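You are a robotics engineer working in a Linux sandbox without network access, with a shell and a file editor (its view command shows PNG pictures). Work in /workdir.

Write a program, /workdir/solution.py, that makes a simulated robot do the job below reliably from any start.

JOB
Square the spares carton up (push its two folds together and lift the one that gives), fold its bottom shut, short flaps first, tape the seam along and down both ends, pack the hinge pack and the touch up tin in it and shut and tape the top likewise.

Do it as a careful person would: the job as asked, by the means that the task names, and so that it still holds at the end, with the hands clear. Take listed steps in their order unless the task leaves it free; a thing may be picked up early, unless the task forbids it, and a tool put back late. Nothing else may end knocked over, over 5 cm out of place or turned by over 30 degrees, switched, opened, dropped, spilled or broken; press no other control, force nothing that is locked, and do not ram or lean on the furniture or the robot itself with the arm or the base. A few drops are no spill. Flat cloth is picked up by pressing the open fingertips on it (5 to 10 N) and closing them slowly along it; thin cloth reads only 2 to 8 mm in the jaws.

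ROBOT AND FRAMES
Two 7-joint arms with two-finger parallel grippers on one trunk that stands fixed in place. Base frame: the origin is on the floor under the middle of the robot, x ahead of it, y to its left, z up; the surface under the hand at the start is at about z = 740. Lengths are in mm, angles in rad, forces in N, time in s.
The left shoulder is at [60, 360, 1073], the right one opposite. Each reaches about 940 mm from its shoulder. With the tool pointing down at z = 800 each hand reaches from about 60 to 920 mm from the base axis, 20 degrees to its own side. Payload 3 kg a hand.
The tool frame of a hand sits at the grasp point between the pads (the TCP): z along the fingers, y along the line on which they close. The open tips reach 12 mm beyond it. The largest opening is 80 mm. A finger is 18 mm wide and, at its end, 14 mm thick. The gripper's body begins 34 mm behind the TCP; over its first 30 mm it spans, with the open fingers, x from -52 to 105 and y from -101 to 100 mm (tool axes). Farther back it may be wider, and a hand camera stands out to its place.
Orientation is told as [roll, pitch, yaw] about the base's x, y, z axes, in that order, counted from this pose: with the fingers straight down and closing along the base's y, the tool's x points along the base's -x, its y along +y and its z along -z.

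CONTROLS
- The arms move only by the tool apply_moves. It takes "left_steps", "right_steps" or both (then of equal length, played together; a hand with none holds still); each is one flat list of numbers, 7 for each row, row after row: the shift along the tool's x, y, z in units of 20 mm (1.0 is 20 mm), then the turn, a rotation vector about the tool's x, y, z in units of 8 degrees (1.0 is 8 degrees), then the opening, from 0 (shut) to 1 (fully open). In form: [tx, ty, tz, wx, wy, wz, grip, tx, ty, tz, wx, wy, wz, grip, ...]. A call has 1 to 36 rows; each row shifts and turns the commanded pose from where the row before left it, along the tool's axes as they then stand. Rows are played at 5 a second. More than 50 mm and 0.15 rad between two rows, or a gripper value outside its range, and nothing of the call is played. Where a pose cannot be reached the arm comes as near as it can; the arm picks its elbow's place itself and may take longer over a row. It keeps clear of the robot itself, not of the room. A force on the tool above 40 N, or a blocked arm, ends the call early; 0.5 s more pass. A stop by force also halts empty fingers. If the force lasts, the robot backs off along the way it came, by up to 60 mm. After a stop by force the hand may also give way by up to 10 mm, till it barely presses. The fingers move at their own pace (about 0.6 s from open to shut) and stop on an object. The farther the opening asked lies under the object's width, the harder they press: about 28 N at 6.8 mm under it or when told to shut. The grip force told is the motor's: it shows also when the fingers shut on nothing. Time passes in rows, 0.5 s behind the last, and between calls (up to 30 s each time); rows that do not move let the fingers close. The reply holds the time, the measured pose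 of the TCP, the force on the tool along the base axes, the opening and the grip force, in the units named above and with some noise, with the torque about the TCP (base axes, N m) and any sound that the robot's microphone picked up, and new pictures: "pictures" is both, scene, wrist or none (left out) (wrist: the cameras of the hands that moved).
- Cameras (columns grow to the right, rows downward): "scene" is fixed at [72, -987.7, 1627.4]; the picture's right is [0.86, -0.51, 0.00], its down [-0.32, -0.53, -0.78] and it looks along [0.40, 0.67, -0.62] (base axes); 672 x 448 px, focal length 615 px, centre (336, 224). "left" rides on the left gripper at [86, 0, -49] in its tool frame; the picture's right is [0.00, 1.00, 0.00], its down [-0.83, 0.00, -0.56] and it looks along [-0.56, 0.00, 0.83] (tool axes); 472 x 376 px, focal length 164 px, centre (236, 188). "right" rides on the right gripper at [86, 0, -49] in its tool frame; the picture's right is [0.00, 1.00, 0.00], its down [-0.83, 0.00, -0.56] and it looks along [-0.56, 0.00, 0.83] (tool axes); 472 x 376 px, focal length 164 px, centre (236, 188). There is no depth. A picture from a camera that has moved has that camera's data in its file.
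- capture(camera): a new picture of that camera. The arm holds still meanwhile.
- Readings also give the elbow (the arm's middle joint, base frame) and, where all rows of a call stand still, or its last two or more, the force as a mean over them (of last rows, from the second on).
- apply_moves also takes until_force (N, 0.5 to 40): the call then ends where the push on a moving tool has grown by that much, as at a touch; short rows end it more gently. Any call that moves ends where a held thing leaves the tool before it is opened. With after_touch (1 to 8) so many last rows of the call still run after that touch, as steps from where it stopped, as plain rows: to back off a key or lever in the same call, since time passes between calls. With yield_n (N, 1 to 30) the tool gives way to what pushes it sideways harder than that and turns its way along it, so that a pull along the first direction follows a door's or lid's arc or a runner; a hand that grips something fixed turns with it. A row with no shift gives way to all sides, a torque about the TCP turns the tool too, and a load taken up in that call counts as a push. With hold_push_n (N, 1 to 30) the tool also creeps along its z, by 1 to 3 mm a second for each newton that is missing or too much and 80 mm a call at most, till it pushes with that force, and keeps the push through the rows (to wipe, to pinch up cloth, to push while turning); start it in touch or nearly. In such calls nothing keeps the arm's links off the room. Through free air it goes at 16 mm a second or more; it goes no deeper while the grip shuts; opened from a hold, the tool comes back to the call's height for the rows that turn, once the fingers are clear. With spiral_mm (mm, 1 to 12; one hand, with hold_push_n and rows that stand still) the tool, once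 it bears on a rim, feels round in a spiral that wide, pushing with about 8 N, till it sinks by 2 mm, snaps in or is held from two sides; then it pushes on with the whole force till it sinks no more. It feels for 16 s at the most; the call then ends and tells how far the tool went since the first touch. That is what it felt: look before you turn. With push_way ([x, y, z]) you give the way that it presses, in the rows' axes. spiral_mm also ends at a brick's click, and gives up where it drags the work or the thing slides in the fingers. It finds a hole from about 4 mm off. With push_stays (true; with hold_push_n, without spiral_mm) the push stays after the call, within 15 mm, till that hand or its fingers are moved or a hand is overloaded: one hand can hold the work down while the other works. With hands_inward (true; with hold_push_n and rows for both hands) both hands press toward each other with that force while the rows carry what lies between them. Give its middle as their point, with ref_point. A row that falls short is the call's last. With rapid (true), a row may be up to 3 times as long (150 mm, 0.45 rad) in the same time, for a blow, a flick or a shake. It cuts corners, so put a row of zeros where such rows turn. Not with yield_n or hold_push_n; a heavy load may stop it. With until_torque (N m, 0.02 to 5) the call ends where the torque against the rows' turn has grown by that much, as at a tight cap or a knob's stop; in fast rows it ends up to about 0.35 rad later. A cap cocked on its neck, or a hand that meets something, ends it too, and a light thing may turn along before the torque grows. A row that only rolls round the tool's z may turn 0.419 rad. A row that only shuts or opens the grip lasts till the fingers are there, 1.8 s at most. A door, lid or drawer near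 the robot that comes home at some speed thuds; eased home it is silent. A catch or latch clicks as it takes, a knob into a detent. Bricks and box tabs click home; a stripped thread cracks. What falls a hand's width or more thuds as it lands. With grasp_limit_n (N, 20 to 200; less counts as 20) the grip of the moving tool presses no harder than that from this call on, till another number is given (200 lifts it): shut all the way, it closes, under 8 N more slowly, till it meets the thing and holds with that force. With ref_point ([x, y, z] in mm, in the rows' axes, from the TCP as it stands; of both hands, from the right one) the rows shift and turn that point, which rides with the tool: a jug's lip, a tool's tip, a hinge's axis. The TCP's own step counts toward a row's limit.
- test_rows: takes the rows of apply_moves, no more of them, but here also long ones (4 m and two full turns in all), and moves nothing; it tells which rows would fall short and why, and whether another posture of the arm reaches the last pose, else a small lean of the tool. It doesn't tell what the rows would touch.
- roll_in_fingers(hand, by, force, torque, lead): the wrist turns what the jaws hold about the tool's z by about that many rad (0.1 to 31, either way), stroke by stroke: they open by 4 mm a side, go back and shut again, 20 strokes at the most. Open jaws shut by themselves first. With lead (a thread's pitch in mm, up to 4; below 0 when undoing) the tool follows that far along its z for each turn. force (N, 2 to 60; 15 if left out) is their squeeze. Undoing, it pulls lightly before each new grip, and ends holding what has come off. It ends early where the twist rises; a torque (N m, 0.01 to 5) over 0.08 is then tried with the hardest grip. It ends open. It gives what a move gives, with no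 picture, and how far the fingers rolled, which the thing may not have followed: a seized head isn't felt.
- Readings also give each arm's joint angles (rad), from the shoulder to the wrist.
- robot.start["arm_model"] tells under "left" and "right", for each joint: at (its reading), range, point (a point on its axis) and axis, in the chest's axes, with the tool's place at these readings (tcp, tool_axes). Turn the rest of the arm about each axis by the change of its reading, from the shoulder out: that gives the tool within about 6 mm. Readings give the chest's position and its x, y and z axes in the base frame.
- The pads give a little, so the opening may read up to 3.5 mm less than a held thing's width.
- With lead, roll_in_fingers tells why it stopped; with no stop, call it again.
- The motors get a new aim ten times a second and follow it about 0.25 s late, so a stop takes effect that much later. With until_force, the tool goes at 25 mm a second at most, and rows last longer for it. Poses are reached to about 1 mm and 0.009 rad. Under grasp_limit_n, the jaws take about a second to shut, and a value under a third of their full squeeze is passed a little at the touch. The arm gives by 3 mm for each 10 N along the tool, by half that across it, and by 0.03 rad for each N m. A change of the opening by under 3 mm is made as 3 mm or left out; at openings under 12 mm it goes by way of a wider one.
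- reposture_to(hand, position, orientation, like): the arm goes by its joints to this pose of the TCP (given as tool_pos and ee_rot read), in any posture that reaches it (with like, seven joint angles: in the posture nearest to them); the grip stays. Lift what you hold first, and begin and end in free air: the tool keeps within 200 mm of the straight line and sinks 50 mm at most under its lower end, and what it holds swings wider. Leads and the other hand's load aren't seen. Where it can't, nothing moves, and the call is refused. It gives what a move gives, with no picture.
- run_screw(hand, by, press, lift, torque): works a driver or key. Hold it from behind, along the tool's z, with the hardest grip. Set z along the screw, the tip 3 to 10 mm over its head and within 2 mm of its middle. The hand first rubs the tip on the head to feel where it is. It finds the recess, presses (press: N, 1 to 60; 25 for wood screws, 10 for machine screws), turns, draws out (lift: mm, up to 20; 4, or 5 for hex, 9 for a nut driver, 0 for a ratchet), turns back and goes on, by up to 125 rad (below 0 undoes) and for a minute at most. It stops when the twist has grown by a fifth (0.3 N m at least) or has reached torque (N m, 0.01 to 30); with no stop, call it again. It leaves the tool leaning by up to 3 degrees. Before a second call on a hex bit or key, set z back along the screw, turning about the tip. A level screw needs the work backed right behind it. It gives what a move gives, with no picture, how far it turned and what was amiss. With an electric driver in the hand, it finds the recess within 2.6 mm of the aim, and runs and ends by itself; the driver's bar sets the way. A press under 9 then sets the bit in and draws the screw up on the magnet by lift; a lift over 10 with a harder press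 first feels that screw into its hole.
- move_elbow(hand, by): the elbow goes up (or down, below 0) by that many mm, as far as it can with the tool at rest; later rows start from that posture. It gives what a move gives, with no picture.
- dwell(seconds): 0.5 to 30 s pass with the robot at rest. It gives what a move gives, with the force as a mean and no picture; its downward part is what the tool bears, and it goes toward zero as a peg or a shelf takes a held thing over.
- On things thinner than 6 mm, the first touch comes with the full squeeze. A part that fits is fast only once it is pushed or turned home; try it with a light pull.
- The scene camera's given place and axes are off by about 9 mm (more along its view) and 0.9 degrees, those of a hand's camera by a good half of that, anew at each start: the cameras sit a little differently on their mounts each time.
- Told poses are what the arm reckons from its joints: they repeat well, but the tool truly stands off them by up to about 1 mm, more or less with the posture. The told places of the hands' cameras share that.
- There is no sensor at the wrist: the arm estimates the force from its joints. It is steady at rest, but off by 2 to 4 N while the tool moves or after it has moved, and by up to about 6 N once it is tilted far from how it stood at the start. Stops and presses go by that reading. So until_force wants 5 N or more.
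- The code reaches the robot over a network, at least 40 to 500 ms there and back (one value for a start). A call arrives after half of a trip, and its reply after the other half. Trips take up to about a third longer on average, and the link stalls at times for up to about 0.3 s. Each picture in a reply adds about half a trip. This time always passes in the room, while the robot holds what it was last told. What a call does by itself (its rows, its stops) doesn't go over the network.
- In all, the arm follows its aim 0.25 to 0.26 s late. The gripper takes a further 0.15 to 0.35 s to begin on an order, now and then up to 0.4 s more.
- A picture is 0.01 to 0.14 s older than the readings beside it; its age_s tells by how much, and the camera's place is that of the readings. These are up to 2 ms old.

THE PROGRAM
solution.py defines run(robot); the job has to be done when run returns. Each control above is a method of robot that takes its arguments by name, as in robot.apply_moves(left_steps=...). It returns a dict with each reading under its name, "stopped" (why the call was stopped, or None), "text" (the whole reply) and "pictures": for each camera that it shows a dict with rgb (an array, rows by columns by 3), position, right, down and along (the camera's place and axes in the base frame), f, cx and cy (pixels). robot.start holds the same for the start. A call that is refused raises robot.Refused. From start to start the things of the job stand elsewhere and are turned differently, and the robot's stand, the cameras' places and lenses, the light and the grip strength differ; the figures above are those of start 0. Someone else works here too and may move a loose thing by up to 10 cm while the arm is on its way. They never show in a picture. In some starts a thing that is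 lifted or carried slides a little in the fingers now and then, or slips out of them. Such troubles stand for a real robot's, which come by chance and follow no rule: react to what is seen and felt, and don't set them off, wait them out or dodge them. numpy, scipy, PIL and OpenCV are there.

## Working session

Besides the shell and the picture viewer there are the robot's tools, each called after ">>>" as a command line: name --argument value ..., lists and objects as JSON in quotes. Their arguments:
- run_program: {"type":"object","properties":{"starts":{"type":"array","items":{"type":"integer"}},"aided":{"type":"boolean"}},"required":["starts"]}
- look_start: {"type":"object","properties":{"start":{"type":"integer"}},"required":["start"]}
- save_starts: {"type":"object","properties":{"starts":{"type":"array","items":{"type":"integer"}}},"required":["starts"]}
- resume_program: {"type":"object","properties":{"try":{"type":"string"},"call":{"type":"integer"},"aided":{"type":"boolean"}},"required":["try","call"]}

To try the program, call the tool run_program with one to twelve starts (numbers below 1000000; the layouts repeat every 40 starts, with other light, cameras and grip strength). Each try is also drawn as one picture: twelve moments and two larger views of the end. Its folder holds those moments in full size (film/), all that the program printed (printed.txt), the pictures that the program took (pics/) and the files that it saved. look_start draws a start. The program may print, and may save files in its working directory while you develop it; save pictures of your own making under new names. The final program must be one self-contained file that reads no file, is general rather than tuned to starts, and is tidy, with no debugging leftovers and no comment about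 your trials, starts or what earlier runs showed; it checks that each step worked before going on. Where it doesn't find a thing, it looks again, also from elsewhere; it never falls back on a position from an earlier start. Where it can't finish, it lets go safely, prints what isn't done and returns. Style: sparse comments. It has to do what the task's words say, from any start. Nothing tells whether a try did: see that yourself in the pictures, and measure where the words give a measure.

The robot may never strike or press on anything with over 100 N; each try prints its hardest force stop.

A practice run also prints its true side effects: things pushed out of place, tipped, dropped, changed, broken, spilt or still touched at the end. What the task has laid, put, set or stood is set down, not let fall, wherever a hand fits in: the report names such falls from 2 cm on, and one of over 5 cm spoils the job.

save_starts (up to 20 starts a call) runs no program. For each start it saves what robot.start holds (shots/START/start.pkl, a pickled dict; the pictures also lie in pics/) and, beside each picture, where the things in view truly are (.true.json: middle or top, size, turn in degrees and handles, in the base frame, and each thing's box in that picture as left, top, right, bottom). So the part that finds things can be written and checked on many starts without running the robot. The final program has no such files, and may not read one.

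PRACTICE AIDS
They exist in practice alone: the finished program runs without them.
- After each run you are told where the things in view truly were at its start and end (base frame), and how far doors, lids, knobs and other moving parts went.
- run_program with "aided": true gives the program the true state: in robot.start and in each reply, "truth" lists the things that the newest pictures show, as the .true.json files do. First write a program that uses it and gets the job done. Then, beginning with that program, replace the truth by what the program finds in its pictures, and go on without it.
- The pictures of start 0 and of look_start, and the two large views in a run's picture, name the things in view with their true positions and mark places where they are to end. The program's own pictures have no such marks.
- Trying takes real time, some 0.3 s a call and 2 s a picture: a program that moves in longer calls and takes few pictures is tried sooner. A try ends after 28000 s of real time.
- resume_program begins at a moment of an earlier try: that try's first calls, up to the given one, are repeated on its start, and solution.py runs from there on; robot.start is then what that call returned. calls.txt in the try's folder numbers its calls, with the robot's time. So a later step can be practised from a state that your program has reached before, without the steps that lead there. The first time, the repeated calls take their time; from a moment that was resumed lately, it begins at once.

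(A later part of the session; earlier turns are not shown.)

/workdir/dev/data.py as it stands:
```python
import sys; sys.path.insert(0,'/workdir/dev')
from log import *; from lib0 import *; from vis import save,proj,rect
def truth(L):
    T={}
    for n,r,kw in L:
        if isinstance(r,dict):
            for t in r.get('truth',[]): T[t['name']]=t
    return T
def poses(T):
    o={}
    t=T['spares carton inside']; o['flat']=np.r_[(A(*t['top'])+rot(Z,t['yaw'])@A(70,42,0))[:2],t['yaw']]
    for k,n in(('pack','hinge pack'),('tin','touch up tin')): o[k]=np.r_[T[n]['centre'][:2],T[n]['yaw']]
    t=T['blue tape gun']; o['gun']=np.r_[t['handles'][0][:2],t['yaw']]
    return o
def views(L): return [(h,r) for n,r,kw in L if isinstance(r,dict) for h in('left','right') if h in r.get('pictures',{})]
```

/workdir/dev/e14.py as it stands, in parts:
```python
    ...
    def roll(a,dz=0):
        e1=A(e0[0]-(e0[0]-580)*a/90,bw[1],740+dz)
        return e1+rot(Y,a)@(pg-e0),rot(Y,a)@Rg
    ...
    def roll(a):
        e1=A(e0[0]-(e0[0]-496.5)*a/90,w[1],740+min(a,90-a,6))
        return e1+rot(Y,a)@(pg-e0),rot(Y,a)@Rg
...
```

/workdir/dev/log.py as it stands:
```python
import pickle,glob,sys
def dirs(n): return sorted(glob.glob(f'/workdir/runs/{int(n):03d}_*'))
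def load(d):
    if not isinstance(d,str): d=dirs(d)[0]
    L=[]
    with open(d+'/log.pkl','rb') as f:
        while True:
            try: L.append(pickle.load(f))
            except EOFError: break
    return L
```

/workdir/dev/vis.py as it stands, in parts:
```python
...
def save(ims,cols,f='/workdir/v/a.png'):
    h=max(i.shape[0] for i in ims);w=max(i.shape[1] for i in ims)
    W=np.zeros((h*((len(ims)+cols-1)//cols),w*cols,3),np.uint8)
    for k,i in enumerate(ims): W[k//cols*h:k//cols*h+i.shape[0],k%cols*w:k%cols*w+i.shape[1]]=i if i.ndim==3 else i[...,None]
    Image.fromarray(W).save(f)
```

View /workdir/v/a.png

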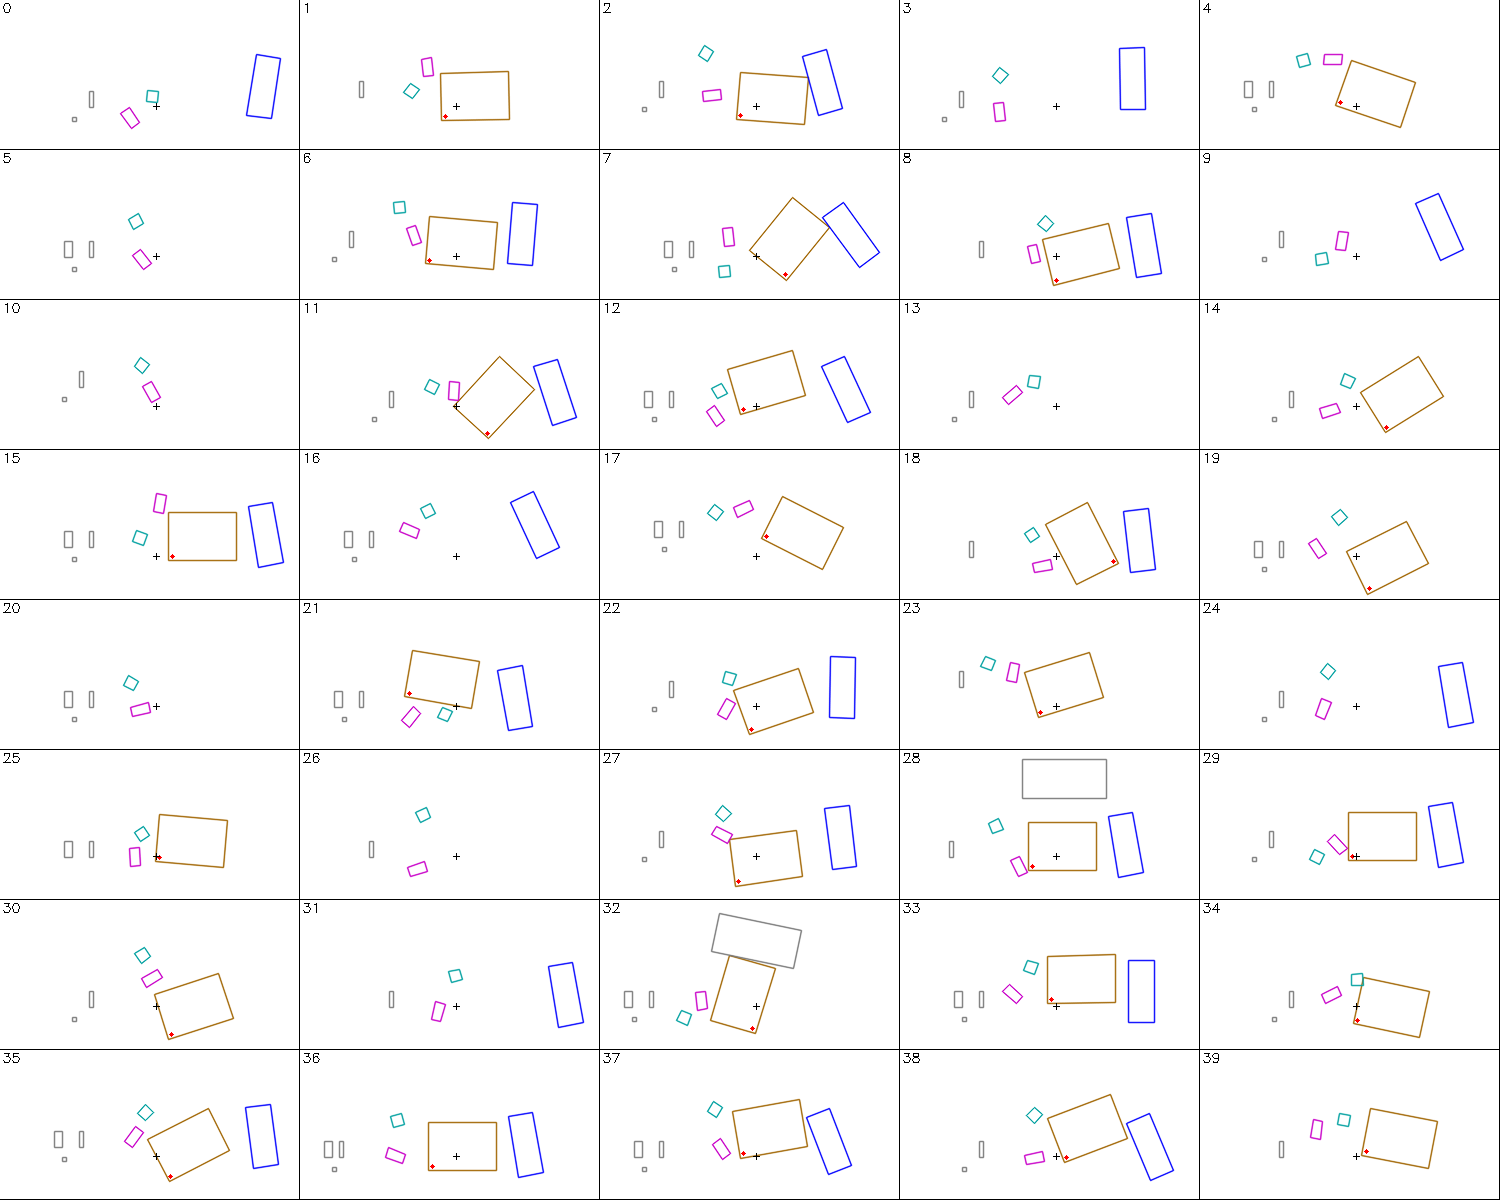

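```bash
mkdir -p /workdir/src && cd /workdir && cat runs/039_start40/pics/002_left.json; echo; python3 - <<'E'
import sys; sys.path.insert(0,'dev')
from data import *
for d in dirs(39):
    L=load(d); r=L[2][1]
    print(d[-7:],[(round(r['pictures'][h]['f'],2),r['pictures'][h]['cx'],r['pictures'][h]['cy']) for h in('left','right')], {k:v.round(0).tolist() for k,v in poses(truth(L)).items()})
print({k:v for k,v in r['pictures']['left'].items() if k!='rgb'})
print(r['text'])
E
```

```text
{"position": [433.6, 179.5, 1098.8], "right": [0.0004, 1.0, -0.0007], "down": [0.8253, -0.0, 0.5647], "along": [0.5647, -0.0008, -0.8253], "f": 164.5, "cx": 236.0, "cy": 188.0, "age_s": 0.033}
start35 [(164.5, 236.0, 188.0), (164.5, 236.0, 188.0)] {'flat': [655.0, -162.0, -63.0], 'pack': [698.0, 113.0, 53.0], 'tin': [818.0, 56.0, 137.0], 'gun': [611.0, -557.0, 8.0]}
start40 [(164.5, 236.0, 188.0), (164.5, 236.0, 188.0)] {'flat': [692.0, -275.0, -100.0], 'pack': [542.0, 132.0, 125.0], 'tin': [648.0, 19.0, -95.0], 'gun': [604.0, -539.0, -9.0]}
start43 [(164.5, 236.0, 188.0), (164.5, 236.0, 188.0)] {'flat': [668.0, -121.0, -125.0], 'pack': [571.0, 284.0, 95.0], 'tin': [755.0, 282.0, 49.0], 'gun': [646.0, -400.0, 1.0]}
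start47 [(164.5, 236.0, 188.0), (164.5, 236.0, 188.0)] {'flat': [686.0, -164.0, -39.0], 'pack': [697.0, 140.0, -84.0], 'tin': [524.0, 161.0, 96.0], 'gun': [643.0, -542.0, 36.0]}
start56 [(164.5, 236.0, 188.0), (164.5, 236.0, 188.0)] {'flat': [697.0, -12.0, 175.0], 'pack': [729.0, 234.0, 157.0], 'tin': [827.0, 142.0, 117.0], 'gun': [679.0, -448.0, 25.0]}
start58 [(164.5, 236.0, 188.0), (164.5, 236.0, 188.0)] {'flat': [663.0, -129.0, 27.0], 'pack': [551.0, 69.0, 11.0], 'tin': [707.0, 123.0, 32.0], 'gun': [587.0, -444.0, 7.0]}
start61 [(164.5, 236.0, 188.0), (164.5, 236.0, 188.0)] {'flat': [735.0, 72.0, -100.0], 'pack': [548.0, 226.0, -129.0], 'tin': [560.0, 57.0, 64.0], 'gun': [552.0, -328.0, 10.0]}
start71 [(164.5, 236.0, 188.0), (164.5, 236.0, 188.0)] {'flat': [686.0, -168.0, -178.0], 'pack': [573.0, 92.0, -104.0], 'tin': [753.0, 6.0, 105.0], 'gun': [570.0, -579.0, 10.0]}
start72 [(164.5, 236.0, 188.0), (164.5, 236.0, 188.0)] {'flat': [660.0, 69.0, -17.0], 'pack': [629.0, 275.0, -81.0], 'tin': [544.0, 361.0, 155.0], 'gun': [619.0, -371.0, 0.0]}
start73 [(164.5, 236.0, 188.0), (164.5, 236.0, 188.0)] {'flat': [737.0, -125.0, -89.0], 'pack': [662.0, 218.0, 137.0], 'tin': [796.0, 127.0, 160.0], 'gun': [580.0, -442.0, 0.0]}
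start74 [(164.5, 236.0, 188.0), (164.5, 236.0, 188.0)] {'flat': [593.0, -175.0, -102.0], 'pack': [658.0, 125.0, 26.0], 'tin': [734.0, -4.0, -178.0], 'gun': [621.0, -571.0, 7.0]}
start78 [(164.5, 236.0, 188.0), (164.5, 236.0, 188.0)] {'flat': [738.0, -154.0, -69.0], 'pack': [592.0, 109.0, 12.0], 'tin': [807.0, 111.0, -133.0], 'gun': [568.0, -519.0, 23.0]}
{'position': array([ 433.4,  179.4, 1099. ]), 'right': array([0., 1., 0.]), 'down': array([ 0.83, -0.  ,  0.56]), 'along': array([ 0.56,  0.  , -0.83]), 'f': 164.5, 'cx': 236.0, 'cy': 188.0, 'age_s': 0.085}
clock: 4.2
left_tool_pos: [519.7, 179.1, 1049.6]
left_ee_rot: [0.0, 0.0, 0.0]
left_wrist_force: [2.1, 0.4, 1.4]
left_ft_torque: [-0.13, 0.29, -0.11]
left_gripper_width: 80.0
left_grasp_force: 0.2
left_joint angles: [0.152, -0.138, 0.218, 2.283, 0.035, 0.995, 0.349]
left_elbow: [92.9, 337.1, 1397.0]
right_tool_pos: [520.0, -179.9, 1049.1]
right_ee_rot: [-0.002, 0.0, 0.0]
right_wrist_force: [-1.9, -0.4, 0.4]
right_ft_torque: [0.05, -0.23, 0.01]
right_gripper_width: 80.0
right_grasp_force: 0.1
right_joint angles: [0.213, -0.136, 0.157, 2.285, 0.024, 0.991, 0.356]
right_elbow: [94.0, -339.1, 1397.0]
left joints allow a turn about the tool's z of: [4.014, -1.745]
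right joints allow a turn about the tool's z of: [1.745, -4.014]
chest position: [0.2, 0.1, 1073.0]
chest axes: [[1.0, 0.0, 0.0], [0.0, 1.0, 0.0], [0.0, 0.0, 1.0]]
```

```bash
cd /workdir && cat > src/a_base.py <<'E'
"""Squares up the spares carton, tapes its bottom, packs it and tapes its top.

Lengths are in mm and angles in degrees, in the base frame unless said otherwise.
"""
import itertools
import re

import cv2
import numpy as np
from scipy.spatial.transform import Rotation

TABLE = 740.0
HANDS = ("left", "right")
X, Y, Z = np.eye(3)
DOWN = np.diag([-1.0, 1.0, -1.0])


class Trouble(Exception):
    """A step did not work."""


def vec(*values):
    return np.array(values, float)


def sin(angle):
    return np.sin(np.radians(angle))


def cos(angle):
    return np.cos(np.radians(angle))


def rot(axis, angle):
    x, y, z = axis
    cross = np.array([[0, -z, y], [z, 0, -x], [-y, x, 0]])
    return np.eye(3) + sin(angle) * cross + (1 - cos(angle)) * cross @ cross


def wrap(angle, period=360):
    return (angle + period / 2) % period - period / 2


def ramp(value, zero, one):
    return np.clip((value - zero) / (one - zero), 0, 1)


def block(xs, ys, zs):
    return np.array(list(itertools.product(xs, ys, zs)), float)


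def drum(x, y, radius, zs):
    return np.array([(x + radius * cos(a), y + radius * sin(a), z) for a in range(0, 360, 15) for z in zs])


E
cat > src/b_shapes.py <<'E'
# ---------------------------------------------------------------- the things

class Thing:
    """Convex parts with a colour each, and the figures that place them on the table."""

    def __init__(self, name, parts=(), period=360):
        self.name, self.parts, self.period = name, parts, period
        self.x = self.y = self.yaw = 0.0

    def at(self, x=0.0, y=0.0, z=0.0):
        return vec(self.x, self.y, TABLE) + rot(Z, self.yaw) @ vec(x, y, z)

    def shape(self):
        return self.parts

    def solids(self):
        turn, origin = rot(Z, self.yaw), self.at()
        return [(colour, corners @ turn.T + origin) for colour, corners in self.shape()]


class Carton(Thing):
    """Own axes: x along the long walls, y across them, z toward the bottom flaps."""

    LENGTH, WIDTH, CARD, FLAP = 200.0, 140.0, 3.5, 70.0
    SHORT_HINGE, LONG_HINGE = 44.0, 48.0
    RESTS = {"side": rot(X, 90), "top": np.eye(3), "end": rot(Y, 90), "bottom": rot(Y, 180)}

    def __init__(self):
        super().__init__("spares carton", period=180)
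        self.rest, self.corner = "side", 2.0
        self.bottom_short = self.bottom_long = self.top_short = self.top_long = 0.0
        self.long_skew = 0.0

    def shape(self):
        along = vec(self.LENGTH / 2, 0, 0)
        across = self.WIDTH / 2 * vec(cos(self.corner), sin(self.corner), 0)
        panels = []
        for middle, half, skew in ((-across, along, 1), (along, across, 0), (across, -along, -1), (-along, -across, 0)):
            size = np.linalg.norm(half)
            axes = np.array([half / size, np.cross(half / size, Z), Z])
            hinge = self.LONG_HINGE if skew else self.SHORT_HINGE
            folds = (self.bottom_long, self.top_long) if skew else (self.bottom_short, self.top_short)
            panels.append(middle + block((-size, size), (0, self.CARD), (-hinge, hinge)) @ axes)
            flap = block((3 - size, size - 3), (-self.CARD / 2, self.CARD / 2), (0, self.FLAP))
            for end, fold in zip((1, -1), folds):
                fold += skew * self.long_skew * (end * self.RESTS[self.rest][2, 2] > 0.5)
                folded = flap @ rot(X, fold).T + vec(0, self.CARD / 2, hinge)
                panels.append(middle + folded * vec(1, 1, end) @ axes)
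        panels = np.array(panels) @ self.RESTS[self.rest].T
        return [("card", panel) for panel in panels - panels[..., 2].min() * Z]


def hinge_pack():
    return Thing("hinge pack", [("pack", block((-25, 25), (-45, 45), (0, 40)))], period=180)


def touch_up_tin():
    return Thing("touch up tin", [("tin", drum(0, 0, 28, (0, 58)))], period=0)


def tape_gun():
    return Thing("tape gun", [("blue", block((-60, 70), (-11, 11), (14, 44))),
                              ("orange", drum(130, 27, 52, (5, 53))),
                              (None, block((70, 247), (-46, -5), (0, 58)))])


E
cat > src/c_eyes.py <<'E'
# ---------------------------------------------------------------- seeing

def sample(image, points):
    flat = points.reshape(-1, 2).astype(np.float32)
    rows = -(-len(flat) // 1024)
    grid = np.resize(flat, (rows, 1024, 2))
    values = cv2.remap(image, grid, None, cv2.INTER_LINEAR)
    return values.reshape(rows * 1024, -1)[:len(flat)].reshape(points.shape[:-1] + image.shape[2:])


def chroma(rgb):
    logs = np.log(cv2.GaussianBlur(rgb, (0, 0), 0.8) + 6)
    return logs[..., 0] - logs[..., 1], logs[..., 1] - logs[..., 2]


def fill(image, points, value):
    hull = cv2.convexHull(np.round(np.clip(points, -4000, 4000) * 16).astype(np.int32))
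    cv2.fillConvexPoly(image, hull, value, shift=4)


class Camera:
    """What is learnt about one hand's camera: how it sits, and the table's tint in it."""

    SPREAD = {"dx": 3.0, "dy": 3.0, "dz": 5.0, "rx": 0.35, "ry": 0.35, "rz": 0.35}

    def __init__(self):
        self.dx = self.dy = self.dz = self.rx = self.ry = self.rz = 0.0
        self.zoom = self.bend = 0.0
        self.tint = None


class View:
    def __init__(self, camera, picture, hand_solids):
        self.camera, self.rgb = camera, picture["rgb"].astype(np.float32)
        self.place = vec(*picture["position"])
        self.axes = np.array([picture["right"], picture["down"], picture["along"]])
        self.focus, self.centre = picture["f"], vec(picture["cx"], picture["cy"]) - 0.5
        self.clear = np.zeros(self.rgb.shape[:2], np.float32)
        self.clear[2:-2, 2:-2] = 1
        for corners in hand_solids:
            fill(self.clear, self.project(corners), 0)
        self.colours = {}

    def project(self, points):
        c = self.camera
        rx, ry, rz = np.radians([c.rx, c.ry, c.rz])
        local = ((points - self.place) @ self.axes.T - (c.dx, c.dy, c.dz)) @ [[1, -rz, ry], [rz, 1, -rx], [-ry, rx, 1]]
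        n = local[..., :2] / np.maximum(local[..., 2:], 1)
        return self.centre + self.focus * n * (1 + c.zoom / 100 + c.bend / 100 * np.minimum((n * n).sum(-1, keepdims=True), 4))

    def sort_colours(self):
        a, b = (channel - tint for channel, tint in zip(chroma(self.rgb), self.camera.tint))
        a = np.where(self.rgb[..., 0] > 245, np.maximum(a, 0.35 * ramp(b, 0, 0.08)), a)
        warm = ramp(a, 0.12, 0.26)
        yellow = warm * ramp(b - a, 0.0, 0.12)
        purple = warm * ramp(b, -0.12, -0.24)
        table = ramp(np.hypot(a, 0.6 * b), 0.13, 0.06)
        card = warm * ramp(b, 0.0, 0.08) * ramp(b - a, 0.2, 0.08)
        blue = ramp(b, -0.14, -0.28) * ramp(a, 0.25, 0.1)
        colours = {"table": table, "card": card, "blue": blue, "pack": np.maximum(yellow, purple),
                   "orange": ramp(a, 0.2, 0.4) * ramp(b, 0.12, 0.28),
                   "tin": (1 - table) * ramp(a, 0.34, 0.26) * ramp(b, 0.1, 0.02) * ramp(b, -0.35, -0.25)}
        self.colours = {name: share.astype(np.float32) for name, share in colours.items()}

    def outline(self, solids):
        """Points on the outline: (corner, next corner, fraction, outward normal, part) of each."""
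        pixels = [self.project(corners) for _, corners in solids]
        starts = np.cumsum([0] + [len(p) for p in pixels])
        rings = [start + cv2.convexHull(p.astype(np.float32), returnPoints=False)[:, 0]
                 for start, p in zip(starts, pixels)]
        pixels = np.concatenate(pixels)
        first, second = np.concatenate(rings), np.concatenate([np.roll(ring, -1) for ring in rings])
        part = np.repeat(np.arange(len(rings)), [len(ring) for ring in rings])
        run = pixels[second] - pixels[first]
        length = np.linalg.norm(run, axis=1) + 1e-9
        normal = np.c_[run[:, 1], -run[:, 0]] / length[:, None]
        way = np.r_[0, np.cumsum(np.minimum(length, 400))]
        edge, fraction = np.divmod(np.interp(np.arange(1, way[-1], 3), way, np.arange(len(way))), 1)
        edge = edge.astype(int)
        outside = pixels[first[edge]] + fraction[:, None] * run[edge] + 0.3 * normal[edge]
        keep = np.ones(len(edge), bool)
        colour = np.array([str(name) for name, _ in solids])
        hides = (colour[part[edge], None] == colour) | (colour == "None")
        for probe in (outside, outside + 2.5 * normal[edge]):
            beyond = probe @ normal.T - (normal * pixels[first]).sum(1)
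            within = np.maximum.reduceat(beyond, np.searchsorted(part, np.arange(len(rings))), axis=1) < 0
            keep &= ~(within & hides).any(1)
        keep &= (colour[part[edge]] != "None") & (sample(self.clear, outside) > 0.99)
        edge = edge[keep]
        return first[edge], second[edge], fraction[keep, None], normal[edge], colour[part[edge]]

    def edges(self, points, normal, colour, reach):
        """How far along each normal the colour ends, and how plainly."""
        steps = np.arange(-reach - 3, reach + 4)
        lines = points[:, None] + steps[:, None] * normal[:, None]
        share = np.zeros(lines.shape[:2])
        for name in set(colour):
            share[colour == name] = sample(self.colours[name], lines[colour == name])
        share = share - 0.5 * sample(self.colours["table"], lines)
        windows = np.lib.stride_tricks.sliding_window_view
        drop = windows(share, 7, axis=1) @ vec(1, 1, 1, 0, -1, -1, -1) / 4.5
        drop *= windows(sample(self.clear, lines), 7, axis=1).min(2)
        best = np.argmax(drop * (1 - 0.3 * np.abs(steps[3:-3]) / reach), axis=1)
        offset, plain = steps[3:-3][best], ramp(drop[np.arange(len(best)), best], 0.25, 0.6)
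        fine = np.linspace(-2.5, 2.5, 11)
        rgb = sample(self.rgb, points[:, None] + (offset[:, None] + fine)[..., None] * normal[:, None])
        span = rgb[:, 0] - rgb[:, -1]
        inner = np.einsum("nkc,nc->nk", rgb - rgb[:, -1:], span) / ((span ** 2).sum(1)[:, None] + 1)
        return offset - 2.75 + 0.5 * np.clip(inner, 0, 1).sum(1), plain


def fit(things, figures, views, reaches=(14, 8, 4, 2, 2)):
    """Adjusts figures, as (owner, name, spread), till the outlines of things lie on those seen.

    Returns, for each thing, the share of its outline that was found in place.
    """
    def corners():
        return [np.concatenate([c for _, c in thing.solids()]) for thing in things]

    def misfit(points):
        return np.concatenate([((view.project(points[k][i]) * (1 - s) + view.project(points[k][j]) * s - found)
                                * normal).sum(1) for k, view, i, j, s, normal, found, _ in matches])

    def assign(values):
        for (owner, name, _), value in zip(figures, values):
            setattr(owner, name, float(value))

    prior = values = vec(*[getattr(owner, name) for owner, name, _ in figures])
    stiffness = np.diag([1 / spread ** 2 for _, _, spread in figures])
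    for reach in reaches:
        matches, points = [], corners()
        for k, thing in enumerate(things):
            solids = thing.solids()
            for view in views:
                i, j, s, normal, colour = view.outline(solids)
                if len(i):
                    pixels = view.project(points[k][i]) * (1 - s) + view.project(points[k][j]) * s
                    offset, plain = view.edges(pixels, normal, colour, reach)
                    matches.append((k, view, i, j, s, normal, pixels + offset[:, None] * normal, plain))
        if not matches:
            return [0.0] * len(things)
        error, slopes = misfit(points), []
        for step, (owner, _, _) in zip(0.1 * np.eye(len(values)), figures):
            assign(values + step)
            slopes.append((misfit(corners() if owner in things else points) - error) / 0.1)
        slopes, plain = np.array(slopes), np.concatenate([match[-1] for match in matches])
        change, rest = np.zeros(len(values)), error
        for scale in (reach, reach / 2, reach / 3, reach / 3):
            weighted = slopes * plain / (1 + (rest / scale) ** 2) ** 2
            change = -np.linalg.solve(weighted @ slopes.T + stiffness, weighted @ error + stiffness @ (values - prior))
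            rest = error + change @ slopes
        values = values + change
        assign(values)
    whose = np.concatenate([np.full(len(match[2]), match[0]) for match in matches])
    good = (np.abs(rest) < 1.5) & (plain > 0.3)
    fit.last = matches, rest, whose
    return [good[whose == k].sum() / (10 + (whose == k).sum()) for k in range(len(things))]


E
cat > dev/t.py <<'E'
import sys,glob,time; sys.path.insert(0,'/workdir/dev')
from data import dirs,load,truth,poses,save
import data
for f in sorted(glob.glob('/workdir/src/*.py')): exec(compile(open(f).read(),f,'exec'))
np.set_printoptions(precision=2,suppress=True,linewidth=200)
def own_hand0(r,h):
    p=vec(*r[h+'_tool_pos']); R=Rotation.from_euler('xyz',r[h+'_ee_rot']).as_matrix()@DOWN; w=r[h+'_gripper_width']/2
    P=[np.r_[block((-13,13),(s*(w-6),s*(w+19)),(16,)),block((-15,15),(s*(w+8),s*(w+55)),(-34,))] for s in(1,-1)]+[block((-30,26),(-101,101),(-31,-80))]
    return [q@R.T+p for q in P]
def mkviews(L,cams=None,sel=None):
    cams=cams or {h:Camera() for h in HANDS}
    V=[]
    for h,r in data.views(L):
        v=View(cams[h],r['pictures'][h],own_hand0(r,h)); v.h=h; v.r=r; V.append(v)
    for h in HANDS:
        if cams[h].tint is None:
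            P=block(np.arange(480,900,8),np.arange(-500,500,8),[740]); S=[]
            for v in V:
                if v.h==h:
                    px=v.project(P); px=px[sample(v.clear,px)>.99]; S.append(sample(np.dstack(chroma(v.rgb)),px))
            S=np.concatenate(S); S=S[S[:,0]<np.percentile(S[:,0],60)]; t=np.median(S,0)
            cams[h].tint=t
    for v in V: v.sort_colours()
    return cams,V
def draw(v,things,sc=2,crop=None,col=None):
    im=v.rgb.astype(np.uint8) if col is None else np.repeat((v.colours[col]*255).astype(np.uint8)[...,None],3,2)
    im=(im*(.6+.4*v.clear[...,None])).astype(np.uint8)
    im=cv2.resize(im,None,fx=sc,fy=sc,interpolation=cv2.INTER_CUBIC); allp=[]
    for t in things:
        S=t.solids(); P=v.project(np.concatenate([c for _,c in S])); i,j,s,n,c=v.outline(S); allp.append(P)
        for p in P[i]*(1-s)+P[j]*s: cv2.circle(im,tuple(np.round(((p+.5)*sc-.5)*16).astype(int).tolist()),12,(255,0,255),-1,cv2.LINE_AA,4)
    if crop:
        P=np.concatenate(allp); c=((P.min(0)+P.max(0))/2*sc); im=cv2.getRectSubPix(im,crop,(float(round(c[0]))+.5,float(round(c[1]))+.5))
    return im[::-1,::-1].copy()
E
cat > /tmp/a.py <<'E'
exec(open('/workdir/dev/t.py').read())
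for extra in ({},{'zoom':3,'bend':3}):
  for d in dirs(39):
    L=load(d); cams,V=mkviews(L[1:]); P=poses(truth(L))
    c=Carton(); c.x,c.y,c.yaw=P['flat']+[5,-5,2]
    t=time.time()
    fig=[(c,n,50) for n in('x','y','yaw')]+[(cams[h],n,s) for h in HANDS for n,s in {**Camera.SPREAD,**extra}.items()]
    q=fit([c],fig,V); m,rest,w=fit.last
    print(d[-2:],np.round(q,2),vec(c.x,c.y,c.yaw)-P['flat'],'res %.2f %.2f'%(np.median(rest),np.median(np.abs(rest))),*[vec(*[getattr(cams[h],n) for n in {**Camera.SPREAD,**extra}]).round(1) for h in HANDS],round(time.time()-t,2))
L=load(dirs(39)[1]); cams,V=mkviews(L[1:]); P=poses(truth(L)); c.x,c.y,c.yaw=P['flat']
fit([c],[(c,n,50) for n in('x','y','yaw')]+[(cams[h],n,s) for h in HANDS for n,s in Camera.SPREAD.items()],V)
T=[c]
for k,f in(('pack',hinge_pack),('tin',touch_up_tin),('gun',tape_gun)):
    t=f(); t.x,t.y,t.yaw=P[k]; T.append(t)
save([draw(V[i],T) for i in(1,2,7,9)],2)
E
python3 /tmp/a.py
```

```text
35 [0.89] [0.28 0.01 0.33] res -0.06 0.34 [ 4.6 -4.5  6.4 -0.1 -0.2  0.4] [ 6.4 -1.8 -1.8 -0.1  0.1 -0.2] 0.14
40 [0.95] [ 1.88 -2.99 -0.28] res -0.04 0.27 [-2.   1.6 -3.4 -0.1 -0.  -0.2] [ 0.  -0.3  3.1  0.1 -0.2 -0.1] 0.14
43 [0.97] [-1.53 -0.51 -0.37] res -0.05 0.27 [-4.4 -4.6  0.3 -0.2  0.1  0.2] [ 0.4  0.7  0.3  0.5  0.4 -0.2] 0.14
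47 [0.96] [ 1.06 -1.44 -0.41] res -0.03 0.26 [ 0.6 -3.8  8.2 -0.2 -0.1 -0.1] [ 0.8 -2.7 -0.4  0.   0.6  0.2] 0.14
56 [0.96] [ 0.62  1.33 -0.32] res 0.05 0.24 [ 0.5 -1.5  2.  -0.5  0.  -0.6] [ 0.9 -3.9  1.7  0.  -0.1 -0.5] 0.14
58 [0.97] [0.23 0.66 0.13] res -0.02 0.24 [-2.2  0.8  2.  -0.5 -0.8 -0.2] [ 1.1 -1.5 -3.1 -0.1 -0.1  0.2] 0.14
61 [0.96] [-0.25  0.36 -0.11] res 0.02 0.30 [-0.2 -2.2 -0.2  0.2 -0.3  0. ] [-1.6 -1.7  4.7 -0.5  0.4  0. ] 0.15
71 [0.95] [ 1.21 -0.76  0.66] res 0.04 0.27 [ 0.1 -2.6  7.3  0.1 -0.4  0.4] [-1.9 -2.1 -1.8 -0.2 -0.1 -0.4] 0.14
72 [0.91] [-0.13  0.23 -0.16] res 0.00 0.28 [ 6.5 -2.1 -6.5 -0.1 -0.   0.1] [ 1.8  2.2  7.2 -0.3 -0.3  0.5] 0.14
73 [0.94] [ 0.85 -0.7   0.44] res -0.00 0.33 [ 8.1  2.3  5.3 -0.5  0.2 -0.5] [-1.3 -6.4 -6.4  0.1  0.1 -0.7] 0.14
74 [0.94] [1.58 1.04 0.05] res -0.05 0.34 [-1.4  0.4 14.5 -0.3 -0.7  0.5] [-2.6  1.8 -1.4 -0.3  0.3  0.1] 0.14
78 [0.95] [-0.68 -1.22 -0.56] res -0.02 0.27 [ 0.1 -2.5  8.9 -0.   0.2 -0.4] [ 3.2  7.5 12.   0.2  0.1 -0.1] 0.14
35 [0.88] [-0.2  -0.04  0.32] res -0.04 0.27 [ 3.  -4.2  7.7  0.  -0.   0.5 -0.9  0.7] [ 8.4 -2.6  3.8 -0.2 -0.1 -0.3 -1.1 -0.6] 0.15
40 [0.96] [ 1.6  -2.84 -0.29] res -0.04 0.27 [-1.4  1.8  1.8 -0.1 -0.1 -0.2 -0.4 -0.6] [-0.5  0.6  4.7  0.3 -0.1 -0.1 -0.6  0.2] 0.15
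43 [0.98] [-1.52 -0.39 -0.4 ] res -0.05 0.25 [-4.3 -5.3  0.1 -0.3  0.1  0.2  0.3 -0.2] [ 1.5  0.7  4.6  0.6  0.2 -0.2 -1.  -0.4] 0.15
47 [0.96] [ 0.95 -1.84 -0.53] res -0.02 0.24 [ 1.1 -3.6  7.9 -0.2 -0.2 -0.1 -0.   0. ] [ 2.3 -4.3  2.5 -0.2  0.4  0.3 -0.3 -0.7] 0.15
56 [0.96] [ 0.51  1.36 -0.28] res 0.03 0.22 [-0.  -1.4  3.9 -0.5  0.1 -0.6 -0.3 -0.2] [ 0.6 -3.2  2.   0.1 -0.1 -0.5 -0.3  0.2] 0.15
58 [0.96] [0.05 0.7  0.13] res -0.01 0.23 [-2.3  0.7  2.2 -0.5 -0.8 -0.2 -0.   0. ] [-0.1 -0.5 -4.4  0.   0.1  0.2 -0.   0.6] 0.15
61 [0.97] [-0.31  0.28 -0.2 ] res 0.01 0.27 [ 0.4 -2.  -1.   0.2 -0.4  0.   0.1  0.2] [-0.1 -0.6 11.2 -0.4  0.2  0.  -1.3 -0.6] 0.15
71 [0.95] [ 1.11 -0.87  0.62] res 0.04 0.25 [-0.3 -2.8  8.5  0.1 -0.4  0.4 -0.  -0.2] [-1.2 -2.   1.1 -0.1 -0.2 -0.4 -0.7 -0.2] 0.15
72 [0.91] [-0.12  0.21 -0.17] res -0.01 0.26 [ 5.6 -1.7 -2.3 -0.1  0.1  0.1 -1.  -0.2] [ 1.9  1.8  7.5 -0.3 -0.4  0.5  0.  -0.1] 0.15
73 [0.95] [ 0.53 -0.78  0.27] res -0.04 0.29 [ 6.1  3.5 10.1 -0.4  0.4 -0.4 -0.5 -1. ] [-0.5 -6.  -1.4  0.3  0.1 -0.6 -1.3 -0.1] 0.14
74 [0.95] [1.59 1.1  0.06] res -0.04 0.31 [-1.2 -1.8 10.5 -0.6 -0.7  0.5  1.5 -0.5] [-1.9  2.1  5.1 -0.2  0.2  0.1 -1.8 -0.1] 0.15
78 [0.96] [-0.47 -1.42 -0.61] res -0.00 0.24 [ 0.1 -4.3 10.4 -0.2  0.3 -0.3  0.6 -0.8] [ 3.2  6.4 10.3  0.   0.1 -0.1  0.7 -0.3] 0.15
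```

View /workdir/v/a.png

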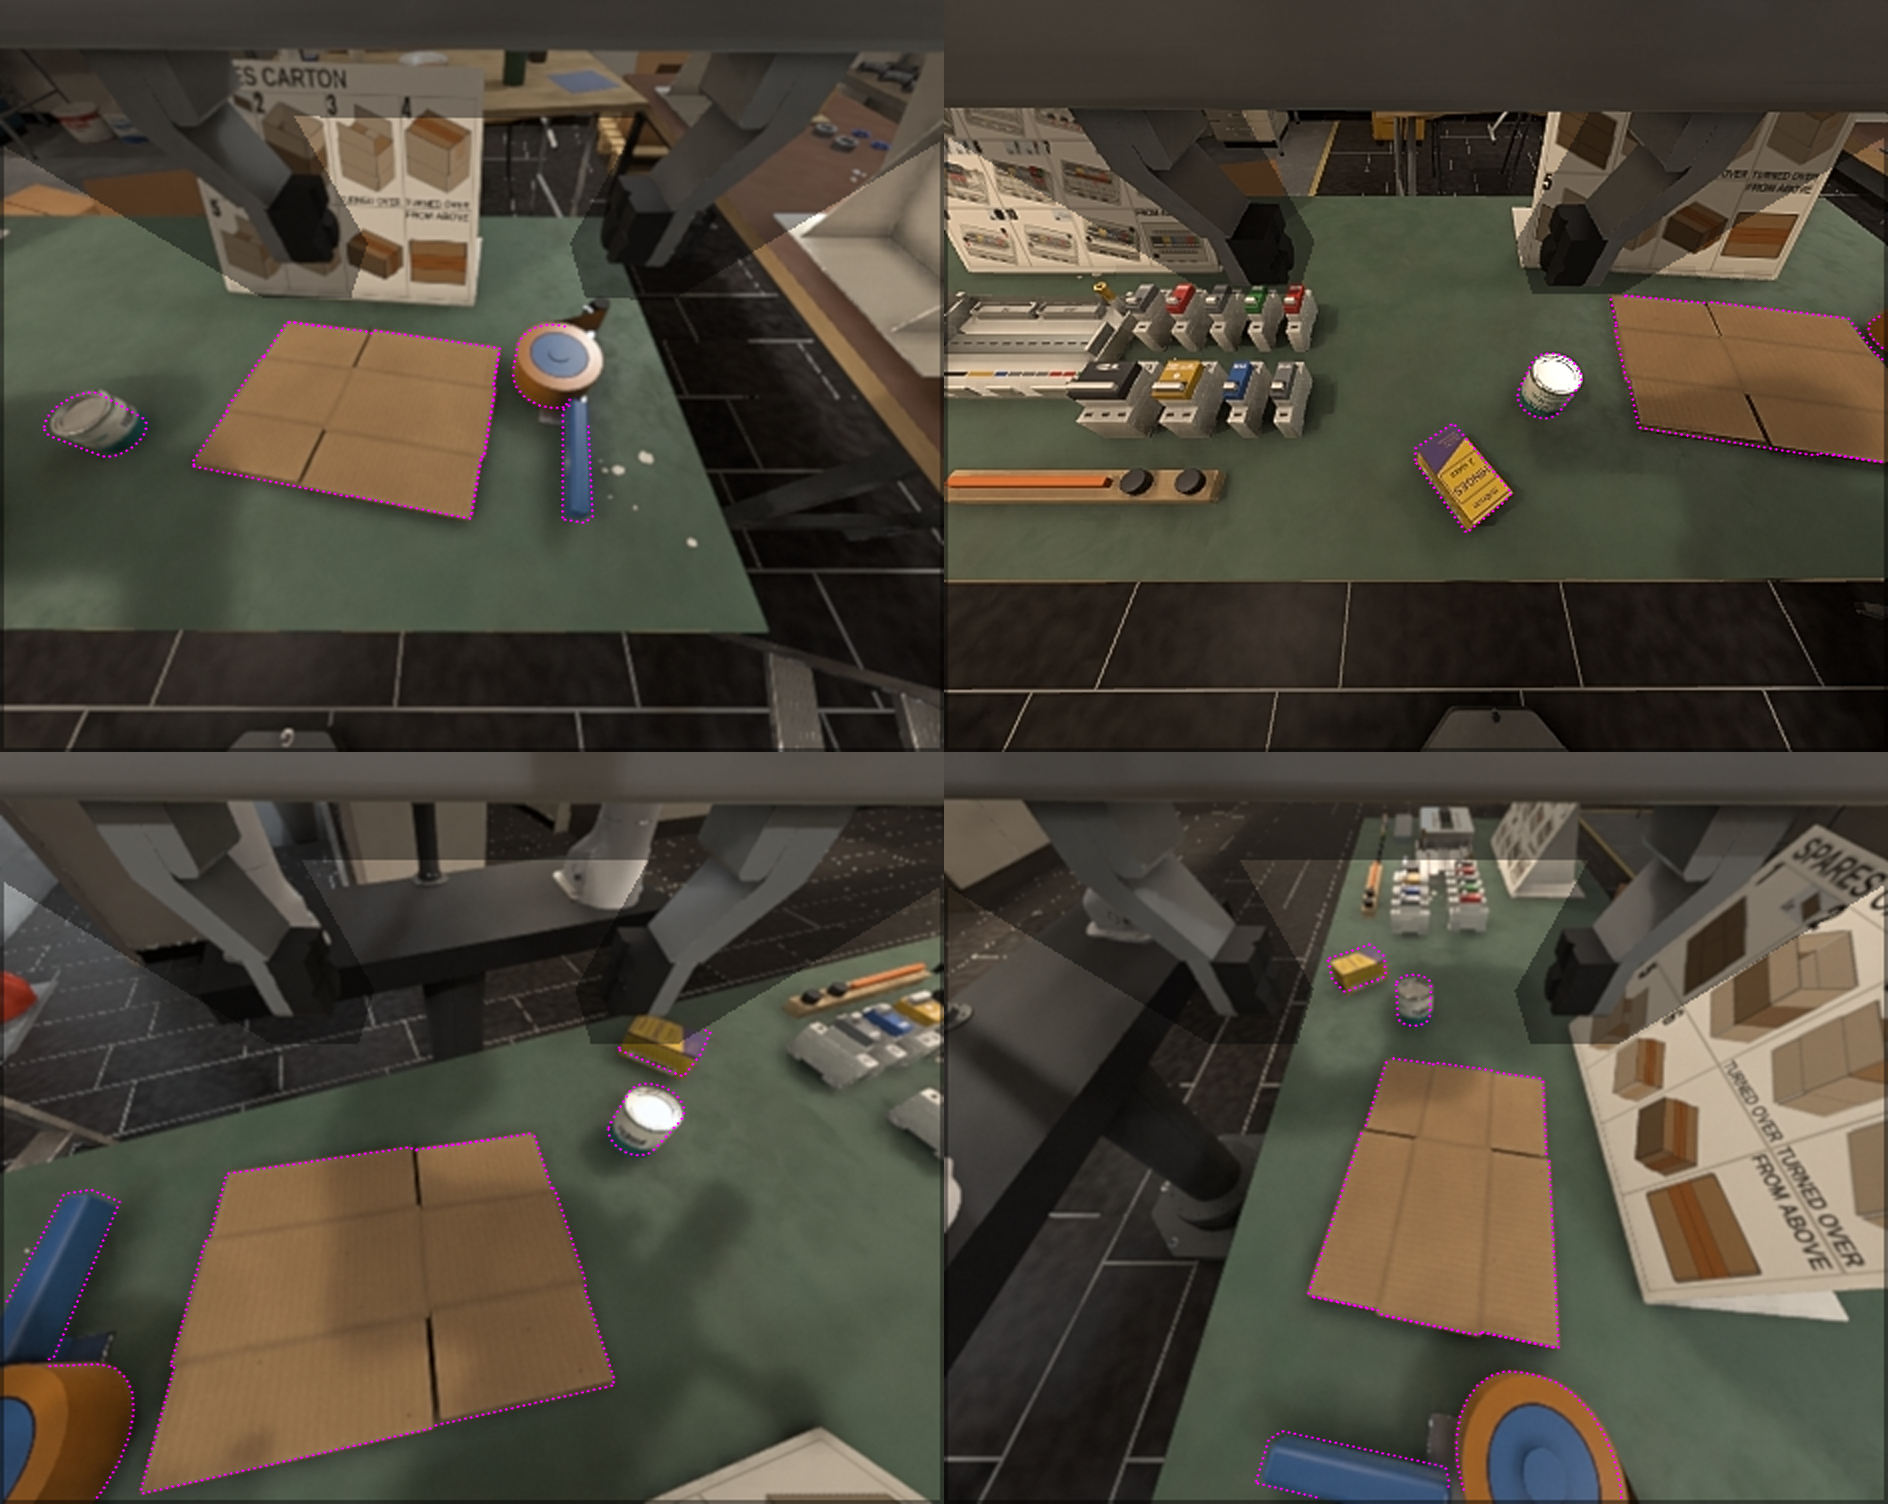

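```bash
cd /workdir && cat > /tmp/a.py <<'E'
exec(open('/workdir/dev/t.py').read())
class G(Thing):
    par=dict(hx0=-60.,hw=11.,hz=15.,hy=0.,bev=3.,rx=130.,ry=27.,rr=52.,rz=24.)
    def shape(s):
        b=s.bev
        return [("blue", np.r_[block((s.hx0, 70), (s.hy-s.hw, s.hy+s.hw), (29-s.hz+b, 29+s.hz-b)),block((s.hx0, 70), (s.hy-s.hw+b, s.hy+s.hw-b), (29-s.hz, 29+s.hz))]),("orange", drum(s.rx, s.ry, s.rr, (29-s.rz, 29+s.rz))),(None, block((66, 247), (-46, -5), (0, 58)))]
class Pk(Thing):
    par=dict(a=25.,b=45.,h=40.)
    def shape(s): return [("pack", block((-s.a, s.a), (-s.b, s.b), (0, s.h)))]
class Tn(Thing):
    par=dict(r=28.,h=58.,h0=0.)
    def shape(s): return [("tin", drum(0,0,s.r,(s.h0,s.h)))]
for extra in({},{'zoom':1}):
  out=[]
  for d in dirs(39):
    L=load(d); cams,V=mkviews(L[1:]); P=poses(truth(L))
    c=Carton(); c.x,c.y,c.yaw=P['flat']; T=[c]
    cf=[(cams[h],n,s) for h in HANDS for n,s in {**Camera.SPREAD,**extra}.items()]
    fig=[(c,n,50) for n in('x','y','yaw')]+cf
    fit([c],fig,V)
    for k,f in(('pack',Pk),('tin',Tn),('gun',G)):
        t=f(k); t.__dict__.update(f.par); t.x,t.y,t.yaw=P[k]; T.append(t)
        fig+=[(t,n,5) for n in f.par]+[(t,n,20 if k!='gun' else .4) for n in('x','y','yaw')]
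    q=fit(T,fig,V,(4,3,2,2))
    e=np.concatenate([vec(t.x,t.y,t.yaw)-P[k] for t,k in zip(T,P)])
    print(d[-2:],np.round(q,2),e.round(1))
    out.append([getattr(t,n) for t in T[1:] for n in t.par]+list(e))
  for n,m,s in zip([n for t in T[1:] for n in t.par]+list('xyw'*4),np.median(out,0),np.std(out,0)): print(n,round(m,1),round(s,1),end=' | ')
  print()
L=load(dirs(39)[4]); cams,V=mkviews(L[1:]); P=poses(truth(L))
g=tape_gun(); g.x,g.y,g.yaw=P['gun']
save([draw(v,[g],3,(600,500)) for v in V if v.h=='right'],3)
E
python3 /tmp/a.py
```

```text
35 [0.89 0.74 0.87 0.88] [ 0.5 -0.1  0.3 -0.2 -0.4 -0.7 -0.  -0.3  2.3  0.   0.  -0.1]
40 [0.93 0.82 0.88 0.86] [ 2.1 -2.8 -0.2  1.9 -1.6  0.3  1.9 -1.8  8.7  0.1 -0.  -0. ]
43 [0.97 0.8  0.8  0.91] [-1.6 -0.6 -0.5 -1.   1.2 -0.3 -1.3  1.1 -2.4 -0.  -0.  -0.1]
47 [0.97 0.85 0.88 0.87] [ 1.  -1.3 -0.3  0.9  0.2 -0.3  0.  -0.3  2.5  0.1  0.   0.2]
56 [0.96 0.9  0.86 0.88] [ 0.3  1.4 -0.3  0.2  1.2  0.4  0.5  1.1  3.6  0.1  0.   0.2]
58 [0.96 0.86 0.82 0.89] [ 0.2  0.7  0.  -0.1  0.2 -0.3  0.1  0.8  1.8  0.   0.   0.2]
61 [0.96 0.85 0.87 0.88] [-0.1  0.5 -0.1 -0.2  0.1  0.4  0.5  0.2 -2.4  0.   0.   0.1]
71 [0.95 0.82 0.88 0.87] [ 1.1 -0.8  0.7  0.9 -0.1  0.2  0.6 -0.  -0.4  0.   0.   0.2]
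72 [0.91 0.9  0.82 0.91] [-0.   0.3 -0.2  0.6 -0.8 -0.   0.5 -0.2 -3.1  0.  -0.  -0.3]
73 [0.96 0.88 0.86 0.91] [ 1.1 -0.9  0.4 -0.4  1.3  0.2  0.   0.4 -1.3  0.  -0.  -0.2]
74 [0.94 0.88 0.87 0.87] [ 1.5  1.   0.1  1.5  0.7 -0.7  0.3  0.8 -6.   0.   0.   0.2]
78 [0.96 0.9  0.85 0.89] [-0.4 -1.3 -0.5 -0.5 -0.5  0.1 -0.2 -1.3  2.1 -0.  -0.  -0.2]
a 24.6 0.3 | b 44.4 0.5 | h 38.0 0.5 | r 28.1 0.2 | h 55.5 0.9 | h0 0.1 0.8 | hx0 -56.9 1.6 | hw 10.1 0.6 | hz 15.8 0.6 | hy 0.3 1.0 | bev 1.8 1.0 | rx 130.6 1.1 | ry 26.4 1.1 | rr 54.0 0.3 | rz 24.5 0.5 | x 0.4 0.9 | y -0.4 1.1 | w -0.1 0.4 | x 0.1 0.8 | y 0.1 0.8 | w 0.0 0.4 | x 0.2 0.7 | y 0.1 0.8 | w 0.7 3.7 | x 0.0 0.0 | y 0.0 0.0 | w 0.1 0.2 | 
35 [0.9  0.74 0.88 0.89] [ 0.4  0.   0.3 -0.5 -0.3 -0.8 -0.6 -0.   1.3  0.   0.  -0.1]
40 [0.94 0.83 0.89 0.88] [ 1.8 -2.8 -0.2  1.9 -1.5  0.3  1.6 -1.4  1.6  0.  -0.   0.1]
43 [0.97 0.81 0.83 0.91] [-1.6 -0.7 -0.5 -0.9  1.2 -0.3 -1.1  1.   0.1 -0.1 -0.  -0.1]
47 [0.96 0.85 0.88 0.87] [ 0.8 -1.4 -0.4  0.6  0.2 -0.2  0.  -0.3  2.7  0.1  0.   0.2]
56 [0.96 0.9  0.89 0.89] [ 0.1  1.4 -0.3  0.1  1.1  0.4  0.3  1.   2.3  0.1  0.1  0.2]
58 [0.96 0.86 0.83 0.89] [ 0.2  0.7  0.  -0.1  0.2 -0.3  0.2  0.9  7.3  0.   0.   0.2]
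61 [0.96 0.84 0.86 0.89] [-0.3  0.5 -0.1 -0.3  0.2  0.4  0.7  0.1 -3.9  0.   0.   0.1]
71 [0.95 0.83 0.88 0.87] [ 1.  -0.8  0.7  0.8 -0.1  0.2  0.5 -0.1  0.2  0.   0.   0.2]
72 [0.91 0.89 0.81 0.91] [-0.1  0.2 -0.2  0.5 -0.9 -0.1  0.6 -0.2 -1.   0.  -0.  -0.2]
73 [0.97 0.88 0.85 0.91] [ 0.8 -1.   0.3 -0.5  1.2  0.2 -0.2  0.4 -1.9  0.  -0.  -0.2]
74 [0.95 0.89 0.88 0.86] [ 1.4  1.   0.   1.5  0.8 -0.6  0.2  0.8 -5.9  0.   0.   0.2]
78 [0.96 0.91 0.86 0.89] [-0.6 -1.3 -0.6 -0.5 -0.3  0.  -0.3 -1.4  1.2 -0.  -0.  -0.2]
a 24.7 0.3 | b 44.4 0.4 | h 38.1 0.5 | r 28.0 0.2 | h 55.5 0.9 | h0 0.3 0.8 | hx0 -57.0 1.6 | hw 10.1 0.5 | hz 15.8 0.6 | hy 0.4 1.0 | bev 1.7 1.0 | rx 130.3 1.1 | ry 26.7 1.2 | rr 54.1 0.3 | rz 24.6 0.5 | x 0.3 0.9 | y -0.3 1.1 | w -0.2 0.4 | x 0.0 0.8 | y 0.2 0.8 | w -0.0 0.4 | x 0.2 0.6 | y 0.0 0.8 | w 0.7 3.2 | x 0.0 0.0 | y 0.0 0.0 | w 0.1 0.2 | 
```

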